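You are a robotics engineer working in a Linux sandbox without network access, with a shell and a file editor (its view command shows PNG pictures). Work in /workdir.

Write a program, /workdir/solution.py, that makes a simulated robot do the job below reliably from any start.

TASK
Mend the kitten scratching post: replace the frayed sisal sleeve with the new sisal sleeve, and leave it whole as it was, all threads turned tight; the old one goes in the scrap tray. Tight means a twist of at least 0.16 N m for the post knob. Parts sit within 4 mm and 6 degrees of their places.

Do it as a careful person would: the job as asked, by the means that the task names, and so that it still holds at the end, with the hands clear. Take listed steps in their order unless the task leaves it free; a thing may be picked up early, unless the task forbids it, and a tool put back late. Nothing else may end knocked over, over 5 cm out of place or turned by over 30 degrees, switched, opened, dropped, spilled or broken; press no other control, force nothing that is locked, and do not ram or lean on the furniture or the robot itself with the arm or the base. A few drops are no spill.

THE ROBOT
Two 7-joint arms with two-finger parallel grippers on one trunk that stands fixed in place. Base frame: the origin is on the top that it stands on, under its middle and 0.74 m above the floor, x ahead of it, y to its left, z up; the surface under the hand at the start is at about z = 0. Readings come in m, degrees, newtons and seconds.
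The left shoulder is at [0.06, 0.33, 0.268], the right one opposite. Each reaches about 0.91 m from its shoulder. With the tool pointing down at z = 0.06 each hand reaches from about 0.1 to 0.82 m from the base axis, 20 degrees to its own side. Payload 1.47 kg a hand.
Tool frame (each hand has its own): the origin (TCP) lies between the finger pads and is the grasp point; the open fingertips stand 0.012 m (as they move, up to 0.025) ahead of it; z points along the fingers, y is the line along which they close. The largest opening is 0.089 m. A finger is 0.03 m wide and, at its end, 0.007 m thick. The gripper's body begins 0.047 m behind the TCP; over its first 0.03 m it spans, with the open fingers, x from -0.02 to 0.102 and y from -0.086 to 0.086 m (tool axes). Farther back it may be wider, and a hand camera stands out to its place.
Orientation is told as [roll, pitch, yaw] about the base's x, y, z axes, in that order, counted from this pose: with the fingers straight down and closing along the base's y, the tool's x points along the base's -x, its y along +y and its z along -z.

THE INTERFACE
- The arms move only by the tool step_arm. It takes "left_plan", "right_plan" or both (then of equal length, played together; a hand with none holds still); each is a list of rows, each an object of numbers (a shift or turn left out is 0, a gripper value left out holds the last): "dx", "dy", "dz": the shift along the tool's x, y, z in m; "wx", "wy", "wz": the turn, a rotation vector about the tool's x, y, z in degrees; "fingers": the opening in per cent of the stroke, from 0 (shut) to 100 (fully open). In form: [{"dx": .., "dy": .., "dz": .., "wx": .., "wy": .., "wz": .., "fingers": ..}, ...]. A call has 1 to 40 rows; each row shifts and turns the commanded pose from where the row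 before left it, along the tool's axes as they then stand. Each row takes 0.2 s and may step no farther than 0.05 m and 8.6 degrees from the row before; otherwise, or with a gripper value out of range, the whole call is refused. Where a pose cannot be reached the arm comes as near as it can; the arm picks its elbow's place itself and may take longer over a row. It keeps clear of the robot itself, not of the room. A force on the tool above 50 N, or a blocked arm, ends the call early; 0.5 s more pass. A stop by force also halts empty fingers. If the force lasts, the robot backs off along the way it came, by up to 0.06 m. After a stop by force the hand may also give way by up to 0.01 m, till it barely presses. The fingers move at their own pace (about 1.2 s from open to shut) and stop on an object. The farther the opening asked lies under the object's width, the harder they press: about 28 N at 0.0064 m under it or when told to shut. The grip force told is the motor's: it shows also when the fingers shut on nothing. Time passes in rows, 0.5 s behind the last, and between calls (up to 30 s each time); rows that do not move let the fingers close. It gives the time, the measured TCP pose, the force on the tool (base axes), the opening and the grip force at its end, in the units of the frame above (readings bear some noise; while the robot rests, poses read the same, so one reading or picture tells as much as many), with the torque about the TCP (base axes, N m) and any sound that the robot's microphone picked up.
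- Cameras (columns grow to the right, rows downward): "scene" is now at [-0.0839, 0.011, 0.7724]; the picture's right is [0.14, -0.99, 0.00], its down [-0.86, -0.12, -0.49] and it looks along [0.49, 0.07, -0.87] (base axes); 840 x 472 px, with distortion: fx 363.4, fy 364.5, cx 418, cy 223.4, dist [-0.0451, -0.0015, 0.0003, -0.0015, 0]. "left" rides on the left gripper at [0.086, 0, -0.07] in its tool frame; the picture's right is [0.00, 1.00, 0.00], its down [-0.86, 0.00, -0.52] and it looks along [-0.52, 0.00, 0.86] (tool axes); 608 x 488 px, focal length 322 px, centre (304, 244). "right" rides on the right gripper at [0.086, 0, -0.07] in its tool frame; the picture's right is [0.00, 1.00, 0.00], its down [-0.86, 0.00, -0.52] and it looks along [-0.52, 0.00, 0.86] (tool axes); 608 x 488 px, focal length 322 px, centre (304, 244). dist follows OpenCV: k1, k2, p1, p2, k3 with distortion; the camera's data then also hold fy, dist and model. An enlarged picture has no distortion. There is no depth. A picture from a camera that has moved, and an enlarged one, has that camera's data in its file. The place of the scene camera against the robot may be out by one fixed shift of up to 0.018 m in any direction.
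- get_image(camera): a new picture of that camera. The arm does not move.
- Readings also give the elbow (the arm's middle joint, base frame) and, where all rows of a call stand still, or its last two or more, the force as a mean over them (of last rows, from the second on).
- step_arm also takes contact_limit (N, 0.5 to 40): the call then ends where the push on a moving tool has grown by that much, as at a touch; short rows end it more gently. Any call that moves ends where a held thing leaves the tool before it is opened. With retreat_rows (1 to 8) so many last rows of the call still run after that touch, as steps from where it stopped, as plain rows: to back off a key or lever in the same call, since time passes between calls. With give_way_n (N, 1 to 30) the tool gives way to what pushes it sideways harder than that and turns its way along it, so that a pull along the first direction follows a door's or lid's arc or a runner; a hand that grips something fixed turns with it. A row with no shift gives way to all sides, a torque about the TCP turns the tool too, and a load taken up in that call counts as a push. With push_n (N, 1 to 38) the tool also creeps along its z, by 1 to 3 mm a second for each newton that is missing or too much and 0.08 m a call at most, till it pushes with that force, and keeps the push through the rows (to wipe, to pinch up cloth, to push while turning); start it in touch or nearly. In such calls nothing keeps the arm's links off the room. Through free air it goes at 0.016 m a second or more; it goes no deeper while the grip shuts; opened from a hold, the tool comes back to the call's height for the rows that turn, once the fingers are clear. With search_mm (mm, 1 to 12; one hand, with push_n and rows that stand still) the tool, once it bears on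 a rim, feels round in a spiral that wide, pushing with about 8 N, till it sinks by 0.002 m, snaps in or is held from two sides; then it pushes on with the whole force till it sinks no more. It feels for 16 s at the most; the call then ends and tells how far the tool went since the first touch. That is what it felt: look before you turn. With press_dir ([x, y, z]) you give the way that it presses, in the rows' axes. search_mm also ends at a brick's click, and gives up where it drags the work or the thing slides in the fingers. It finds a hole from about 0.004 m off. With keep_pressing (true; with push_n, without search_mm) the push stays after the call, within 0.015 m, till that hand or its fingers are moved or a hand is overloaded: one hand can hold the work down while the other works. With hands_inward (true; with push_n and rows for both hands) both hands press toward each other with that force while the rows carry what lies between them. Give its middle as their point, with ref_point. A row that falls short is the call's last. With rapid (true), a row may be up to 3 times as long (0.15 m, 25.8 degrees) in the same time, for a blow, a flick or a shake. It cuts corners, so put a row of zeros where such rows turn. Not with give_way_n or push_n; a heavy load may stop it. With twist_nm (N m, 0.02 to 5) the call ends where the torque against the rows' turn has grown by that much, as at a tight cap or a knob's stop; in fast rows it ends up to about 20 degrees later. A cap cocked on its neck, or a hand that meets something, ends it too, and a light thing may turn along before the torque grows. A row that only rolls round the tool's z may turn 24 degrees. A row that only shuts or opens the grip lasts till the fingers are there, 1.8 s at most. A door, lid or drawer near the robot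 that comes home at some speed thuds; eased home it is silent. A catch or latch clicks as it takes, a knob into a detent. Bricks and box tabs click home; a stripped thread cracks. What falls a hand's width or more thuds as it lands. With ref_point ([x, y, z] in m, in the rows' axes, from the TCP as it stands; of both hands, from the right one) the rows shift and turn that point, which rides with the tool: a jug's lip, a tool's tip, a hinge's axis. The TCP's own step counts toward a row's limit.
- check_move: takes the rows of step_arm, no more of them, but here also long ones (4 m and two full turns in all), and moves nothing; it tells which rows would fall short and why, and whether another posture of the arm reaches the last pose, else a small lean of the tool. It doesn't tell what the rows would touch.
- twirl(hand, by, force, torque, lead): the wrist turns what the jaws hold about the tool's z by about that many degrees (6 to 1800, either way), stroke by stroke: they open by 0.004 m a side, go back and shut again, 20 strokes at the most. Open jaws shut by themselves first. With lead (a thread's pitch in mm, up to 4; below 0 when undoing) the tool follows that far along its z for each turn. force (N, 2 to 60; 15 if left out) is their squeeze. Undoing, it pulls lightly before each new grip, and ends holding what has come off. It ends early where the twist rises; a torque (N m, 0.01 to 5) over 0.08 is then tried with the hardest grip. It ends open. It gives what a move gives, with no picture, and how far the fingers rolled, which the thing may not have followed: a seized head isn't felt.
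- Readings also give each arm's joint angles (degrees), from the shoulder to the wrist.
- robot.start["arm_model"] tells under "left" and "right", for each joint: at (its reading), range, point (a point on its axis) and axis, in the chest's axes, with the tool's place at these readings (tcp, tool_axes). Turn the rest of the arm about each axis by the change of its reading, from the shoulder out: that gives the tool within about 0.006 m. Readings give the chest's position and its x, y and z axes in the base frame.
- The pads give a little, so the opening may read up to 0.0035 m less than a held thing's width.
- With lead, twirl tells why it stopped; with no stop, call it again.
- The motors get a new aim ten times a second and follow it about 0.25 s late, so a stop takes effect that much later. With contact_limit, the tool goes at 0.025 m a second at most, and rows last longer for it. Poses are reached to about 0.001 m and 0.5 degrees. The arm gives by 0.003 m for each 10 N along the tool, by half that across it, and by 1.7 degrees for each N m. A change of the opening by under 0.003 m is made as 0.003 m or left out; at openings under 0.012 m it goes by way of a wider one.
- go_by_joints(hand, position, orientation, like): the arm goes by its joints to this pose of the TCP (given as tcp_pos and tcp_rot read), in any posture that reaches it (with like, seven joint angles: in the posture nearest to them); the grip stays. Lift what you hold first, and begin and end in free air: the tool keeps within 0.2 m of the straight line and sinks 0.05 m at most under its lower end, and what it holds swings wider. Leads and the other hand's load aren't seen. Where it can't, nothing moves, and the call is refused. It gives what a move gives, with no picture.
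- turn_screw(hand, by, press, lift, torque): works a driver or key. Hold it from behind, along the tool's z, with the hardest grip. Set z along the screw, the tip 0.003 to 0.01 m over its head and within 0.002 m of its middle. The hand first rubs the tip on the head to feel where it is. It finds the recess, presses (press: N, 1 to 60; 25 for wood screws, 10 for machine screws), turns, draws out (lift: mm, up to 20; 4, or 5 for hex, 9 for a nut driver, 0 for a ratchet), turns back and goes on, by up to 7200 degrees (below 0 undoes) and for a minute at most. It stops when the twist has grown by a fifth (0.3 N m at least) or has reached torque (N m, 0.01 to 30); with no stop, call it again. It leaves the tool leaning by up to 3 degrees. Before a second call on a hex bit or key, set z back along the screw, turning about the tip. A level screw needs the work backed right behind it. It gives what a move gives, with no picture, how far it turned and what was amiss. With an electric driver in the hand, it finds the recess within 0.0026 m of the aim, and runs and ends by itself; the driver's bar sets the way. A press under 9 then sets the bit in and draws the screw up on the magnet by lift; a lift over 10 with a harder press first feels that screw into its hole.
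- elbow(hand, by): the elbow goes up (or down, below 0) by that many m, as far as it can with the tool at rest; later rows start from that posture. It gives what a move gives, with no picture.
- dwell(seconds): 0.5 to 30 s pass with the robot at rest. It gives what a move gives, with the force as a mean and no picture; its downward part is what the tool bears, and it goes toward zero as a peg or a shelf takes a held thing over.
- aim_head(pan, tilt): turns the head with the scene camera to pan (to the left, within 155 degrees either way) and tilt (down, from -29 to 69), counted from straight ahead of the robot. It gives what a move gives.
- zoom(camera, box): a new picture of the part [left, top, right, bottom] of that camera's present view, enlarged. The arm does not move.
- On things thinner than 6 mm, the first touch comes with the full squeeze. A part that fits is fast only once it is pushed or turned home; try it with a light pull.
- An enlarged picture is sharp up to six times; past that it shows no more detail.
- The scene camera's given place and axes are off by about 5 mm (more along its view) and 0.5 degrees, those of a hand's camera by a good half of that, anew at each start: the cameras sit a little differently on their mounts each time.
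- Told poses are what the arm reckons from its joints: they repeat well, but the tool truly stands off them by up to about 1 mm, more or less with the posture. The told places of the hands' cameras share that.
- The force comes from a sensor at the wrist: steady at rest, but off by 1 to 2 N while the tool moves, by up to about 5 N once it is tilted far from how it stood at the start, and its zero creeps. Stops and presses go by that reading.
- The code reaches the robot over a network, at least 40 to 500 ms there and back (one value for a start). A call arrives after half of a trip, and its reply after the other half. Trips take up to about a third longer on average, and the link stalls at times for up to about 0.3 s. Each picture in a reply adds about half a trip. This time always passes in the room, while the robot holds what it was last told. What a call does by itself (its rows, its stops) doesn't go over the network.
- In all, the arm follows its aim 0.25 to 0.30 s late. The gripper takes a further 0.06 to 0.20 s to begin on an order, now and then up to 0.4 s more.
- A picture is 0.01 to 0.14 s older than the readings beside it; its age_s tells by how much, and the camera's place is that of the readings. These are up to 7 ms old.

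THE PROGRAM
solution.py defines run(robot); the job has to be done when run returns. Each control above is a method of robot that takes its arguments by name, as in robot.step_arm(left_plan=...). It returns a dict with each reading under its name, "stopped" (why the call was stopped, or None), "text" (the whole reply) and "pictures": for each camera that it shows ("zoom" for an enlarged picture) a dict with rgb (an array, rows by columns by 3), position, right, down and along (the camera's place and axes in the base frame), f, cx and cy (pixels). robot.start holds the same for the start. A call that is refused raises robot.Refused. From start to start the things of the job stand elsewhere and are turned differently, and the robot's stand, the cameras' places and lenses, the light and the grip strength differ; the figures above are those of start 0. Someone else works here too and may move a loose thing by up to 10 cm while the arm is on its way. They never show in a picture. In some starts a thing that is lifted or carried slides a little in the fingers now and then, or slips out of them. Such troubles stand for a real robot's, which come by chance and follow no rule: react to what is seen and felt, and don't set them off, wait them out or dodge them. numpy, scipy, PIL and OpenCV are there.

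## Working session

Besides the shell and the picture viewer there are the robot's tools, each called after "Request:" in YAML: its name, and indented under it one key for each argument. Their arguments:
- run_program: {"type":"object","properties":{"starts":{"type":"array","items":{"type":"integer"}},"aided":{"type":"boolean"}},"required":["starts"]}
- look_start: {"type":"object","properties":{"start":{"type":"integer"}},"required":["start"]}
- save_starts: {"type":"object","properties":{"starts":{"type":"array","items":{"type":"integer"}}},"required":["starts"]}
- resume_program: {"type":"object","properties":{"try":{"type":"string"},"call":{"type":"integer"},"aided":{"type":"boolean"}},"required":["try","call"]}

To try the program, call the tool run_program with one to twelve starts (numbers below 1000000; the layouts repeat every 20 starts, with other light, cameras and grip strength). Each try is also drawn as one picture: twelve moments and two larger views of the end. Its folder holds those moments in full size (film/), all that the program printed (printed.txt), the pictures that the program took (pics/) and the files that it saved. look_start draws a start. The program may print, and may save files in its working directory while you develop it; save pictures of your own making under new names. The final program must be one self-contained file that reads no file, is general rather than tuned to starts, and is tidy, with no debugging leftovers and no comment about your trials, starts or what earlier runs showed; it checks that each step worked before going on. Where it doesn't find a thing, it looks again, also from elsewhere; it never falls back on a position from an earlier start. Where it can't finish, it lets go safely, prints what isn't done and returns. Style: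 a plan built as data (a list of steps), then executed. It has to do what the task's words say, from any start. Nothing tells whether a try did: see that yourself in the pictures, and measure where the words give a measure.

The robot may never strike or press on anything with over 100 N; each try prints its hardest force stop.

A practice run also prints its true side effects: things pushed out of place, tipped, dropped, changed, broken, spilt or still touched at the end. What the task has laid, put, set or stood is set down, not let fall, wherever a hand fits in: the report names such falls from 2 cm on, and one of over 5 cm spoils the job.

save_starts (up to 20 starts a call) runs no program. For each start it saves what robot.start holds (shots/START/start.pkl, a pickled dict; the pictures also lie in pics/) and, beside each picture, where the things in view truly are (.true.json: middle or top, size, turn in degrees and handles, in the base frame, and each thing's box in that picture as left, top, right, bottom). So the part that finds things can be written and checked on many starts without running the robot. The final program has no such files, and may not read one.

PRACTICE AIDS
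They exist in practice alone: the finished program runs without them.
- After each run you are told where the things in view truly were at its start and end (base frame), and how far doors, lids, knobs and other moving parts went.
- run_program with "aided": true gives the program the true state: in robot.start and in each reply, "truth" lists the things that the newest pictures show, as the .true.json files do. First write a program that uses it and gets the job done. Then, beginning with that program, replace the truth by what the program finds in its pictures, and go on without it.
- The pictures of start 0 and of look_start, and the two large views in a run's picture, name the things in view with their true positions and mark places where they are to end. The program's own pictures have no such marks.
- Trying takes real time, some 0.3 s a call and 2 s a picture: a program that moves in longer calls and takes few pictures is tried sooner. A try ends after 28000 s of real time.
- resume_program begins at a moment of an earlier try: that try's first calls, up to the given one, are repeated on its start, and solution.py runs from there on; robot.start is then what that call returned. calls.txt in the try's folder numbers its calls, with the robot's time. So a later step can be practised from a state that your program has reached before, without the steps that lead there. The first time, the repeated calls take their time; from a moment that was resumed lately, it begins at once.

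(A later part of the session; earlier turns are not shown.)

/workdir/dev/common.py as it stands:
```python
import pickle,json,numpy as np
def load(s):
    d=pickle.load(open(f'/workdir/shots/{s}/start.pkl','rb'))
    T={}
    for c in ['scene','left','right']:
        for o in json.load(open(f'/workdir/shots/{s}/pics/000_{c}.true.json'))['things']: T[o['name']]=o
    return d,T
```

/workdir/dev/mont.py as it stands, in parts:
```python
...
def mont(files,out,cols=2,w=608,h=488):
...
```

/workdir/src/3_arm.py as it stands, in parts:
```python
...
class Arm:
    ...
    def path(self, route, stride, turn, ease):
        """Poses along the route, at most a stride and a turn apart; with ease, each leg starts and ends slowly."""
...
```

```bash
cd /workdir/runs; for d in 009*; do echo $d; grep "rel\|TROUBLE\|MOVED" $d/log.txt | cut -c1-60 | tr '\n' ' ' | sed 's/  */ /g; s/rel//g'; echo; done
```

```text
009_start0
  26.0 [38 0 33] 0  27.9 [38 0 33] 0  33.3 [39 -1 32] 0  38.5 [39 -1 32] 1  43.7 [38 0 32] 0  48.7 [39 0 32] 0 TROUBLE the part has left the fingers 
009_start10
  26.2 [38 0 33] 0  28.1 [39 0 33] 0  33.1 [38 0 33] 0  38.1 [38 0 33] 0  43.1 [38 0 34] 0  47.9 [38 0 33] 0  52.9 [38 0 34] 0  57.7 [38 0 33] 0  60.4 [39 0 33] 0 
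009_start3
  22.5 [38 0 32] 0  24.2 [38 0 32] 0  29.1 [38 1 32] 0  33.9 [39 0 33] 0  38.7 [39 0 32] 0  43.4 [39 0 31] 1  48.3 [40 0 32] 1  53.0 [39 0 33] 1  55.7 [40 0 32] 1 
009_start4
  27.0 [39 0 33] 0  28.9 [39 1 33] 0  34.4 [38 0 33] 0  39.9 [39 0 33] 0  45.2 [39 0 33] 0  50.5 [38 0 33] 0  56.0 [39 0 33] 0  61.3 [39 1 33] 0  64.3 [39 0 33] 0 
009_start5
  25.5 [39 0 33] 0  27.3 [39 0 33] 0 TROUBLE the part has left the fingers 
009_start6
  29.6 [39 1 32] 0  32.1 [39 0 32] 0  37.7 [39 0 32] 0  43.5 [39 0 32] 1  49.1 [39 0 32] 1  54.5 [39 0 33] 1 TROUBLE the part has left the fingers 
009_start7
  25.2 [39 1 32] 0  27.0 [38 1 32] 0  32.1 [38 0 32] 1  37.1 [38 0 32] 1  42.2 [41 0 34] 3  47.2 [41 1 34] 3  52.3 [40 0 34] 2  57.4 [42 0 35] 3  59.9 [41 1 34] 3 
009_start9
  27.1 [39 0 32] 0  29.1 [39 0 32] 0  34.0 [39 0 33] 0  39.0 [39 1 32] 0  43.9 [39 0 32] 0  48.6 [39 0 33] 0  53.6 [40 0 32] 0  58.4 [39 0 33] 0  61.0 [39 0 33] 0 
```

```bash
cd /workdir/runs; for s in 0 5 6; do echo $s; grep -v "pic\|costs\|check" 009_start$s/log.txt | cut -c1-240 | tail -9; done; echo; grep -v "pic\|costs\|check" 009_start7/log.txt | cut -c1-120 | sed -n 6,28p
```

```text
0
   #22 step_ l t48.7 [0.2136, 0.2489, 0.1651] [0.4, -50.1, -160.3] F [0.1, 0.8, -1.6] w 0.0529 25.8 q [-6, -14, 9, 148, 18, 94, 14] 
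      T new sisal sleeve [0.214, 0.249, 0.114] -13.0 0
  rel 48.7 [39  0 32] 0
      T new sisal sleeve [0.214, 0.249, 0.115] -13.0 0
   #24 step_ l t50.9 [0.2134, 0.2487, 0.3213] [0.4, -49.8, -160.2] F [0.1, 0.8, -0.2] w 0.0432 0.1 q [-6, -24, 6, 131, 19, 121, 21] stopped in row 7 (left hand): the held thing left the tool heard: thud
      T new sisal sleeve [0.214, 0.247, 0.085] -20.0 1
TROUBLE the part has left the fingers
   #25 dwell r t54.5 [0.3166, -0.6358, 0.4804] [-0.2, 0.0, 130.2] F [0.1, -0.3, 0.3] w 0.0887 0.2 q [-21, -9, -25, 83, -4, 105, 3] 
      T new sisal sleeve [0.215, 0.248, 0.085] -20.0 0
5
   #11 step_ l t25.5 [0.23, 0.2238, 0.1359] [-0.1, -49.9, -139.9] F [-0.9, -1.2, -0.7] w 0.0529 27.8 q [10, -13, -12, 154, 27, 82, 25] 
  rel 25.5 [39  0 33] 0
   #13 step_ l t27.3 [0.2301, 0.224, 0.1657] [-0.2, -49.9, -139.9] F [-1.3, -0.8, -2.6] w 0.0529 27.3 q [9, -18, -12, 152, 26, 87, 28] 
      T new sisal sleeve [0.23, 0.224, 0.115] -173.0 0
  rel 27.3 [39  0 33] 0
   #15 step_ l t30.1 [0.2291, 0.2243, 0.4009] [-0.1, -49.8, -139.9] F [-1.3, -0.9, -1.0] w 0.0423 0.1 q [8, -29, -11, 123, 29, 123, 48] stopped in row 10 (left hand): the held thing left the tool heard: thud
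      T new sisal sleeve [0.235, 0.329, 0.036] 177.0 90
TROUBLE the part has left the fingers
   #16 dwell r t33.7 [0.3175, -0.6359, 0.4799] [0.1, 0.1, 130.1] F [-0.1, 0.4, -0.2] w 0.0888 0.1 q [-19, -9, -27, 83, -4, 105, 4] 
6
      T new sisal sleeve [0.291, 0.07, 0.369] -32.0 1
  rel 49.1 [39  0 32] 1
   #22 step_ l t54.5 [0.2028, 0.2174, 0.1648] [0.2, -50.1, -140.2] F [-0.2, -0.4, -1.7] w 0.0549 27.6 q [20, -25, -22, 158, 23, 85, 33] 
      T new sisal sleeve [0.203, 0.217, 0.114] -12.0 1
  rel 54.5 [39  0 33] 1
   #24 step_ l t56.9 [0.203, 0.2174, 0.2566] [0.2, -49.8, -140.1] F [-0.2, 0.1, -0.5] w 0.043 0.0 q [20, -35, -20, 149, 23, 100, 44] stopped in row 5 (left hand): the held thing left the tool
      T new sisal sleeve [0.205, 0.217, 0.085] -5.0 0
TROUBLE the part has left the fingers
   #25 dwell r t60.8 [0.3173, -0.6368, 0.4787] [-0.2, -0.1, 130.0] F [-0.5, 0.2, 0.2] w 0.0889 0.1 q [-24, -9, -23, 83, -3, 105, 3] 

   #11 step_ l t25.2 [0.2094, 0.2937, 0.1352] [-0.4, -50.0, -159.7] F [0.7, 0.5, -0.4] w 0.0532 28.0 q [6, -10, -10, 150
  rel 25.2 [39  1 32] 0
   #13 step_ l t27.0 [0.21, 0.2934, 0.1653] [-0.3, -50.0, -159.7] F [0.0, 0.5, -2.3] w 0.0532 27.7 q [5, -14, -10, 148, 
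      T new sisal sleeve [0.21, 0.293, 0.115] 123.0 0
  rel 27.0 [38  1 32] 0
   #15 step_ l t32.1 [0.2886, 0.1205, 0.4204] [0.0, -50.1, -179.9] F [0.7, 0.8, -1.7] w 0.0532 27.8 q [17, 3, 7, 88, 25,
      T new sisal sleeve [0.288, 0.12, 0.371] 104.0 1
  rel 32.1 [38  0 32] 1
   #18 step_ l t37.1 [0.2096, 0.293, 0.1644] [0.1, -49.9, -160.4] F [0.2, 0.9, -2.3] w 0.0532 27.1 q [5, -14, -10, 149, 
      T new sisal sleeve [0.21, 0.293, 0.115] 123.0 1
  rel 37.1 [38  0 32] 1
   #20 step_ l t42.2 [0.2897, 0.1199, 0.4198] [-0.1, -49.9, 179.9] F [0.5, 1.0, -2.1] w 0.0524 26.0 q [17, 3, 8, 88, 25,
      T new sisal sleeve [0.29, 0.12, 0.366] 107.0 3
  rel 42.2 [41  0 34] 3
   #22 step_ l t47.2 [0.2098, 0.2929, 0.1645] [0.0, -50.0, -160.2] F [0.3, 0.7, -2.4] w 0.0524 25.4 q [6, -14, -10, 148,
      T new sisal sleeve [0.21, 0.292, 0.111] 127.0 3
  rel 47.2 [41  1 34] 3
      T new sisal sleeve [0.21, 0.293, 0.111] 127.0 3
   #24 step_ l t52.3 [0.2901, 0.1201, 0.4201] [0.0, -49.7, -179.8] F [0.6, 1.0, -2.4] w 0.0524 25.6 q [17, 3, 7, 88, 25,
      T new sisal sleeve [0.29, 0.12, 0.367] 108.0 2
  rel 52.3 [40  0 34] 2
   #26 step_ l t57.4 [0.2096, 0.2933, 0.1652] [0.5, -49.9, -160.5] F [0.1, 0.9, -2.2] w 0.0524 26.1 q [6, -14, -10, 149,
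      T new sisal sleeve [0.21, 0.293, 0.111] 127.0 3
```

```bash
cd /workdir
cat >> dev/common.py <<'E'
import glob,cv2,os
def runpics(run):
    d=f'/workdir/runs/{run}'; L=pickle.load(open(d+'/pics.pkl','rb'))
    fs=sorted((f for f in glob.glob(d+'/pics/*.png') if not os.path.basename(f).startswith('000_')),key=lambda f:int(os.path.basename(f).split('_')[0]))
    fs=fs[len(fs)-len(L):]
    for e,f in zip(L,fs): e['file']=f
    return L
def pic(e): return dict(e['cam'],rgb=cv2.imread(e['file'])[:,:,::-1].copy())
E
cd dev; python3 -c "
from common import *; from mont import mont
L=runpics('009_start7'); print([(e['tag'],os.path.basename(e['file'])) for e in L])
M=runpics('009_start5'); K=runpics('007_start1'); print([(i,e['tag']) for i,e in enumerate(K)])
mont([L[i]['file'] for i in (0,1,3,5,8)]+[M[-2]['file'],M[-1]['file']]+[K[i]['file'] for i in (5,7,8,11,12)],'/tmp/m.png',4,440,353)"
```

```text
[('survey', '005_scene.png'), ('hover new sleeve', '008_left.png'), ('hover2 new sleeve', '011_left.png'), ('around new sleeve', '013_left.png'), ('gripped new sleeve', '016_left.png'), ('carried', '021_left.png'), ('carried', '036_left.png'), ('calib', '044_left.png'), ('calib', '047_left.png'), ('calib', '051_left.png'), ('calib', '054_left.png')]
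[(0, 'survey'), (1, 'calib'), (2, 'calib'), (3, 'calib'), (4, 'calib'), (5, 'hover_post post knob'), (6, 'gripped_post post knob'), (7, 'held_low post knob'), (8, 'parked post knob'), (9, 'hover_post toy arm'), (10, 'gripped_post toy arm'), (11, 'held_low toy arm'), (12, 'parked toy arm'), (13, 'hover_post brush ring'), (14, 'gripped_post brush ring'), (15, 'trouble'), (16, 'trouble')]
```

View /tmp/m.png

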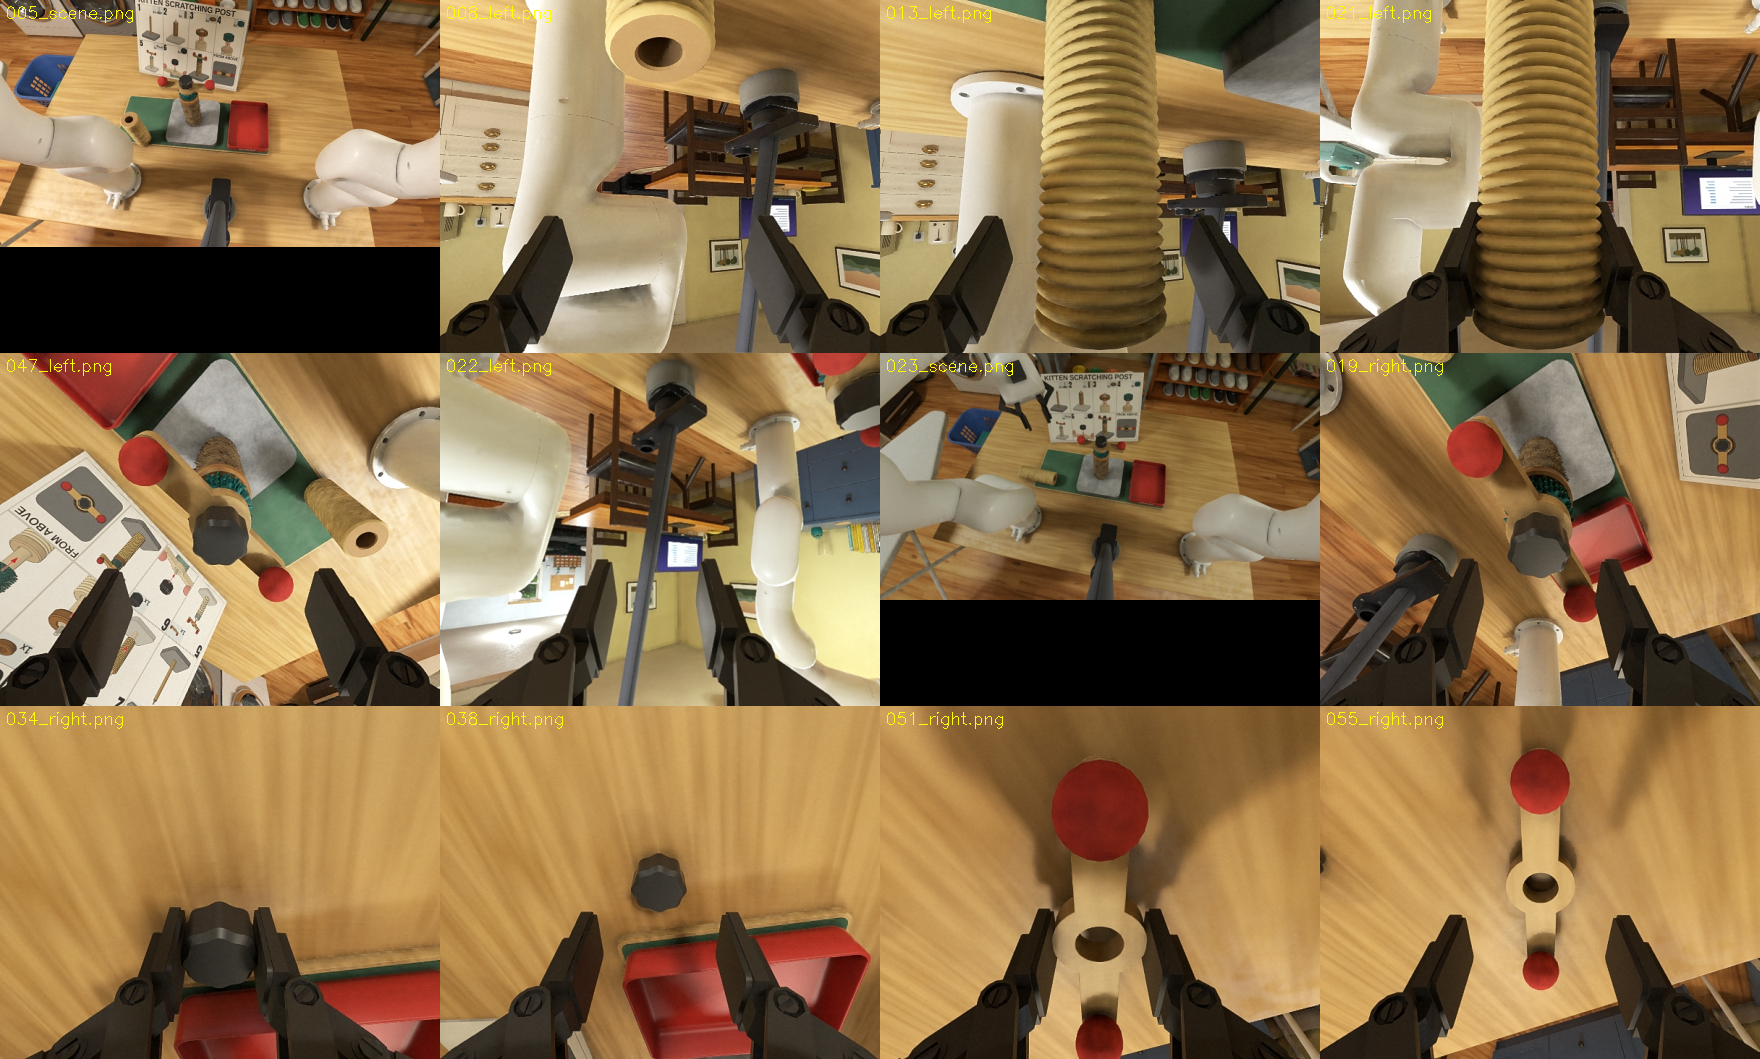

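```bash
cd /workdir && cat src/1_head.py && cat src/3_arm.py
```

```text
"""Mend the kitten scratching post: swap its frayed sisal sleeve for the new one.

The post is a loose foot with a rod. On the rod sit, from below, the sleeve, an oak ring, a brush ring
and a toy arm; a knob on a threaded stud holds them. PLAN, at the end of this file, lists the steps.

Lengths are in metres and angles in degrees. A tool pose is [x, y, z, yaw, lean]: at lean 0 the fingers
point down, and above 0 they point toward the heading yaw, with the hand's camera beneath them.
"""
from dataclasses import dataclass

import cv2
import numpy as np
from scipy.optimize import least_squares
from scipy.spatial.transform import Rotation

# ---------------------------------------------------------------------------------------------- sizes

BOARD_HALF, BOARD_TOP = (0.275, 0.1), 0.01
FOOT_HALF, FOOT_HEIGHT = 0.09, 0.022
TRAY_HALF, TRAY_FLOOR, TRAY_HEIGHT = (0.093, 0.07), 0.004, 0.032
LEAFLET_HALF, LEAFLET_HEIGHT = (0.21, 0.0965), 0.265
ROD_RADIUS, ROD_TOP, STUD_TOP = 0.01, 0.242, 0.257
BORE_RADIUS = 0.012
BALL_RADIUS, BALL_REACH, BALL_RISE = 0.014, 0.066, 0.026
THREAD_PITCH_MM = 1.25
TIGHT_NM = 0.25
STROKE = 0.089
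TRAVEL_Z = 0.34


@dataclass(frozen=True)
class Part:
    """A part of the post and how it is gripped."""
    name: str
    width: float        # between the jaws
    reach: float        # from its axis to its farthest point
    height: float
    seat: float         # z of its underside on the post
    grip: float         # height of the grasp point over its underside
    lean: float = 0.0


KNOB = Part("post knob", 0.036, 0.019, 0.028, 0.243, 0.029)
TOY = Part("toy arm", 0.046, 0.08, 0.015, 0.228, 0.0255)
BRUSH = Part("brush ring", 0.051, 0.029, 0.03, 0.198, 0.027)
OAK = Part("oak ring", 0.055, 0.029, 0.016, 0.182, 0.0295)
OLD = Part("frayed sleeve", 0.052, 0.028, 0.15, 0.032, 0.125, 50.0)
NEW = Part("new sleeve", 0.052, 0.028, 0.15, 0.032, 0.125, 50.0)


class Trouble(Exception):
    """Something did not go as it should."""


class Slipped(Trouble):
    """The held part has left the fingers."""


# ------------------------------------------------------------------------------------------- geometry

def wrap(angle, period=360.0):
    """The angle brought to within half a period of zero."""
    return (angle + period / 2) % period - period / 2


def heading(yaw):
    yaw = np.radians(yaw)
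    return np.stack([np.cos(yaw), np.sin(yaw)], -1)


def bearing(vector):
    return np.degrees(np.arctan2(vector[..., 1], vector[..., 0]))


def norm(vectors):
    return np.linalg.norm(vectors, axis=-1)


def unit(vectors):
    return vectors / np.maximum(norm(vectors), 1e-12)[..., None]


def pose(xy, z, yaw, lean=0.0):
    return np.array([xy[0], xy[1], z, yaw, lean], float)


def at_height(tool_pose, z):
    return pose(tool_pose, z, *tool_pose[3:])


def tool_axes(yaw, lean):
    """The tool's axes, as columns in the base frame."""
    yaw, lean = np.broadcast_arrays(np.radians(yaw), np.radians(lean))
    cy, sy, cl, sl = np.cos(yaw), np.sin(yaw), np.cos(lean), np.sin(lean)
    columns = [[-cl * cy, -cl * sy, -sl], [-sy, cy, 0 * cy], [sl * cy, sl * sy, -cl]]
    return np.stack([np.stack(column, -1) for column in columns], -1)


def block(xy, top, half=(0.0, 0.0), yaw=0.0, radius=0.0):
    """An upright obstacle on the table: a rectangle grown by a radius."""
    return [xy[0], xy[1], *heading(yaw), *half, radius, top]


def outside(points, blocks):
    """How far each point lies outside the ground plan of each block (below 0: inside)."""
    x, y, cos, sin, half_u, half_v, radius, _ = np.asarray(blocks).T
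    dx, dy = points[..., 0, None] - x, points[..., 1, None] - y
    u, v = abs(dx * cos + dy * sin) - half_u, abs(dy * cos - dx * sin) - half_v
    return np.hypot(np.maximum(u, 0), np.maximum(v, 0)) + np.minimum(np.maximum(u, v), 0) - radius


def clearance(points, blocks):
    """The distance of each point from the nearest block."""
    aside, above = outside(points, blocks), points[..., 2, None] - np.asarray(blocks)[:, 7]
    gap = np.hypot(np.maximum(aside, 0), np.maximum(above, 0)) + np.minimum(np.maximum(aside, above), 0)
    return gap.min(-1)


# ----------------------------------------------------------------------------------------------- arms

class Link:
    """The robot and its latest readings."""

    def __init__(self, robot):
        self.robot, self.now = robot, robot.start

    def call(self, name, **arguments):
        try:
            reply = getattr(self.robot, name)(**arguments)
        except self.robot.Refused as refusal:
            raise Trouble(f"{name} was refused: {refusal}") from refusal
        if "left_tcp_pos" in reply:
            self.now = reply
        return reply


class Arm:
    """One arm: its kinematics, the rehearsal of routes, and checked moves."""

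    # Balls [x, y, z, radius] in the tool frame that cover the jaws, and the rest of the hand with its camera.
    JAWS = np.array([[0, 0.04, 0.004, 0.016], [0, -0.04, 0.004, 0.016], [0, 0.06, -0.05, 0.022],
                     [0, -0.06, -0.05, 0.022], [0, 0, -0.068, 0.021]])
    HAND = np.array([[0, 0.045, -0.09, 0.03], [0, -0.045, -0.09, 0.03], [0, 0, -0.118, 0.04], [0, 0, -0.16, 0.045],
                     [0, 0, -0.205, 0.045], [0, 0, -0.25, 0.05], [0.092, 0, -0.08, 0.026], [0.06, 0, -0.11, 0.018]])
    LINK_RADIUS = 0.07

    def __init__(self, link, side):
        self.link, self.side = link, side
        model, chest = link.robot.start["arm_model"][side], np.array(link.now["chest position"])
        self.zero, self.limits = np.radians(model["at"]), np.radians(model["range"])
        self.points, self.axes = np.array(model["point"]) + chest, unit(np.array(model["axis"]))
        self.tool = np.array(model["tcp"]) + chest, np.array(model["tool_axes"]).T
        self.shoulder = self.points[0, :2]
        self.aim = self.measured()
        self.load = np.zeros((0, 4))

    def reading(self, name):
        return np.array(self.link.now[f"{self.side}_{name}"], float)

    def measured(self):
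        turn = Rotation.from_euler("xyz", self.reading("tcp_rot"), degrees=True).as_matrix()
        return self.reading("tcp_pos"), turn @ np.diag([-1.0, 1.0, -1.0])

    def easy_yaw(self, xy):
        """The yaw at which the wrist is in the middle of its range over this place."""
        return bearing(np.asarray(xy)[..., :2] - self.shoulder) + 180

    def unwound(self, poses):
        """The poses with their yaw counted so that the wrist need not pass its stop."""
        poses = np.array(poses, float)
        easy = self.easy_yaw(poses)
        poses[..., 3] = easy + wrap(poses[..., 3] - easy)
        return poses

    @property
    def pose(self):
        """The pose that the arm was last told to hold."""
        place, axes = self.aim
        yaw = bearing(axes[:, 1]) - 90
        lean = np.degrees(np.arctan2(axes[:2, 2] @ heading(yaw), -axes[2, 2]))
        rolled = -np.sign(self.axes[6] @ self.tool[1][:, 2]) * self.reading("joint angles")[6]
        expected = self.easy_yaw(place) + rolled
        return pose(place, place[2], expected + wrap(yaw - expected), lean)

    def forward(self, joints):
        """Points and axes of the joints, and the tool's place and axes, for rows of joint angles."""
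        turn, shift = np.tile(np.eye(3), (len(joints), 1, 1)), np.zeros((len(joints), 3))
        points, axes = [], []
        for point, axis, angles in zip(self.points, self.axes, (joints - self.zero).T):
            points.append(turn @ point + shift)
            axes.append(turn @ axis)
            turn = turn @ Rotation.from_rotvec(angles[:, None] * axis).as_matrix()
            shift = points[-1] - turn @ point
        return np.stack(points, 1), np.stack(axes, 1), turn @ self.tool[0] + shift, turn @ self.tool[1]

    def balls(self, joints):
        """Centres and radii of balls that cover the load, jaws, hand and forearm, in that order."""
        points, _, place, axes = self.forward(joints)
        hand = np.vstack([self.load, self.JAWS, self.HAND])
        share = np.linspace(0, 1, 5)[:, None]
        forearm = points[:, None, 5] * (1 - share) + points[:, None, 3] * share
        centres = np.concatenate([place[:, None] + hand[:, :3] @ axes.transpose(0, 2, 1), forearm], 1)
        return centres, np.r_[hand[:, 3], [self.LINK_RADIUS] * len(share)]

    def follow(self, joints, poses):
        """The least change of the joints that brings the tool to nearby poses, and what is left to go."""
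        wanted = tool_axes(poses[:, 3], poses[:, 4])
        for _ in range(3):
            points, axes, place, tool = self.forward(joints)
            error = np.hstack([poses[:, :3] - place, Rotation.from_matrix(wanted @ tool.transpose(0, 2, 1)).as_rotvec()])
            effect = np.concatenate([np.cross(axes, place[:, None] - points), axes], 2)
            damped = effect.transpose(0, 2, 1) @ effect + 1e-4 * np.eye(6)
            joints = joints + np.clip(effect @ np.linalg.solve(damped, error[..., None]), -0.5, 0.5)[..., 0]
        return joints, norm(error[:, :3])

    def rehearse(self, routes, blocks, other):
        """A cost for each route, by its nearness to obstacles and joint stops; infinite where it can't be taken.

        On an upright leg the jaws and the load may come near whatever stands right beneath them.
        """
        routes, blocks = self.unwound(routes), np.array(blocks)
        joints = np.tile(np.radians(self.reading("joint angles")), (len(routes), 1))
        others, other_radii = other.balls(np.radians(other.reading("joint angles"))[None])
        tips, jaws = len(self.load) + 2, len(self.load) + len(self.JAWS)
        gaps, margins, misses, length = [], [], [], 0
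        start = np.tile(self.pose, (len(routes), 1))
        for end in routes.transpose(1, 0, 2):
            upright = norm((end - start)[:, :2]).max() < 0.02
            beside = blocks[(outside(end, blocks) > 0.005).all(0)] if upright else blocks
            steps = int(np.max(abs(end - start) / [0.025, 0.025, 0.03, 15, 15])) + 1
            for share in np.linspace(0, 1, steps + 1)[bool(gaps):]:
                joints, miss = self.follow(joints, start + share * (end - start))
                centres, radii = self.balls(joints)
                gap = np.hstack([clearance(centres[:, :jaws], beside), clearance(centres[:, jaws:], blocks)])
                gap[:, tips:] = np.minimum(gap[:, tips:], centres[:, tips:, 2])
                gaps.append(np.minimum(gap, (norm(centres[:, :, None] - others) - other_radii).min(-1)) - radii)
                margins.append(np.degrees(np.minimum(joints - self.limits[:, 0], self.limits[:, 1] - joints)))
                misses.append(miss)
            length = length + norm((end - start) / [1, 1, 1, 600, 600])
            start = end
        gap, margin = np.min(gaps, 0), np.min(margins, 0)
        cost = np.exp(-gap / 0.015).sum(1) + 2 * np.exp(-np.maximum(margin, 0) / 20).sum(1) + 0.2 * length
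        possible = ((gap > np.minimum(0.003, gaps[0] - 0.002)).all(1) & (margin > np.minimum(4, margins[0] - 1)).all(1)
                    & (np.max(misses, 0) < 0.002))
        return np.where(possible, cost, np.inf)

    def routes(self, goals, rise):
        """Ways to each goal that end with a descent by rise: direct, or over a higher middle stretch."""
        here, routes = self.pose, []
        for goal in self.unwound(goals):
            entry = at_height(goal, goal[2] + rise)
            for z, inset in ((0.0, 0.3), (0.2, 0.0), (0.33, 0.0), (0.33, 0.3), (0.42, 0.0), (0.42, 0.3), (0.42, 0.5)):
                first, second = here + inset * (entry - here), entry + inset * (here - entry)
                routes.append([here, at_height(first, max(z, first[2])), at_height(second, max(z, second[2])),
                               entry, goal])
        return np.array(routes)

    def rows(self, poses):
        """The rows that lead from the commanded pose through these poses."""
        rows, (place, axes) = [], self.aim
        for target in poses:
            next_axes = tool_axes(*target[3:])
            step = np.r_[axes.T @ (target[:3] - place), Rotation.from_matrix(axes.T @ next_axes).as_rotvec(degrees=True)]
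            rows.append(dict(zip(("dx", "dy", "dz", "wx", "wy", "wz"), step.tolist())))
            place, axes = target[:3], next_axes
        return rows

    def path(self, route, stride, turn, ease):
        """Poses along the route, at most a stride and a turn apart; with ease, each leg starts and ends slowly."""
        poses, start = [], self.pose
        for end in self.unwound(route):
            if norm(end[:2] - start[:2]) < 0.05 and abs(wrap(end[3] - start[3])) < 30:
                end[3] = start[3] + wrap(end[3] - start[3])
            length = max(norm(end[:3] - start[:3]) / stride, norm(end[3:] - start[3:]) / turn, 0.1)
            ramp = [1 / 3, 2 / 3] if ease and length > 2 else [1 / 2] if ease and length > 0.5 else []
            paces = np.array(ramp + [1] * int(np.ceil(length - len(ramp))) + ramp[::-1])
            poses += [start + share * (end - start) for share in np.cumsum(paces) / paces.sum()]
            start = end
        return poses

    def can_take(self, route):
        """Whether the robot itself finds the route within its reach."""
        rows = self.rows(self.path(route, 0.2, 60, ease=False))
        try:
            return "would fall short" not in self.link.call("check_move", **{f"{self.side}_plan": rows})["text"]
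        except Trouble:
            return False

    def act(self, name, **arguments):
        """A call after which the commanded pose is known only from the readings; gives why it stopped."""
        stopped = self.link.call(name, **arguments)["stopped"] or ""
        self.aim = self.measured()
        return stopped

    def move(self, *route, speed=0.2, opening=None, touch=None):
        """Go through the route. With touch (N), end at a contact and tell whether there was one."""
        poses = self.path(route, 0.2 * speed, 8.0, ease=touch is None)
        options = {} if touch is None else {"contact_limit": touch}
        for first in range(0, len(poses), 40):
            batch = poses[first:first + 40]
            rows = self.rows(batch)
            if opening is not None:
                rows[0]["fingers"] = min(100.0, 100 * opening / STROKE)
            stopped = self.act("step_arm", **{f"{self.side}_plan": rows}, **options)
            if "left the tool" in stopped:
                raise Slipped("the part has left the fingers")
            if touch is not None and "as was asked" in stopped:
                return True
            if stopped:
                raise Trouble(f"the {self.side} arm {stopped}")
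            (place, axes), wanted = self.aim, tool_axes(*batch[-1][3:])
            off, askew = place - batch[-1][:3], Rotation.from_matrix(wanted.T @ axes).as_rotvec()
            if norm(off) > 0.004 or norm(askew) > np.radians(2):
                raise Trouble(f"the {self.side} arm fell short of its pose")
            self.aim = batch[-1][:3] + 0.25 * off, wanted @ Rotation.from_rotvec(0.25 * askew).as_matrix()
        return False

    def fingers(self, opening):
        """Drive the jaws to this opening; gives the one they reach."""
        self.link.call("step_arm", **{f"{self.side}_plan": [{"fingers": min(100.0, 100 * opening / STROKE)}]})
        return float(self.reading("width"))
```

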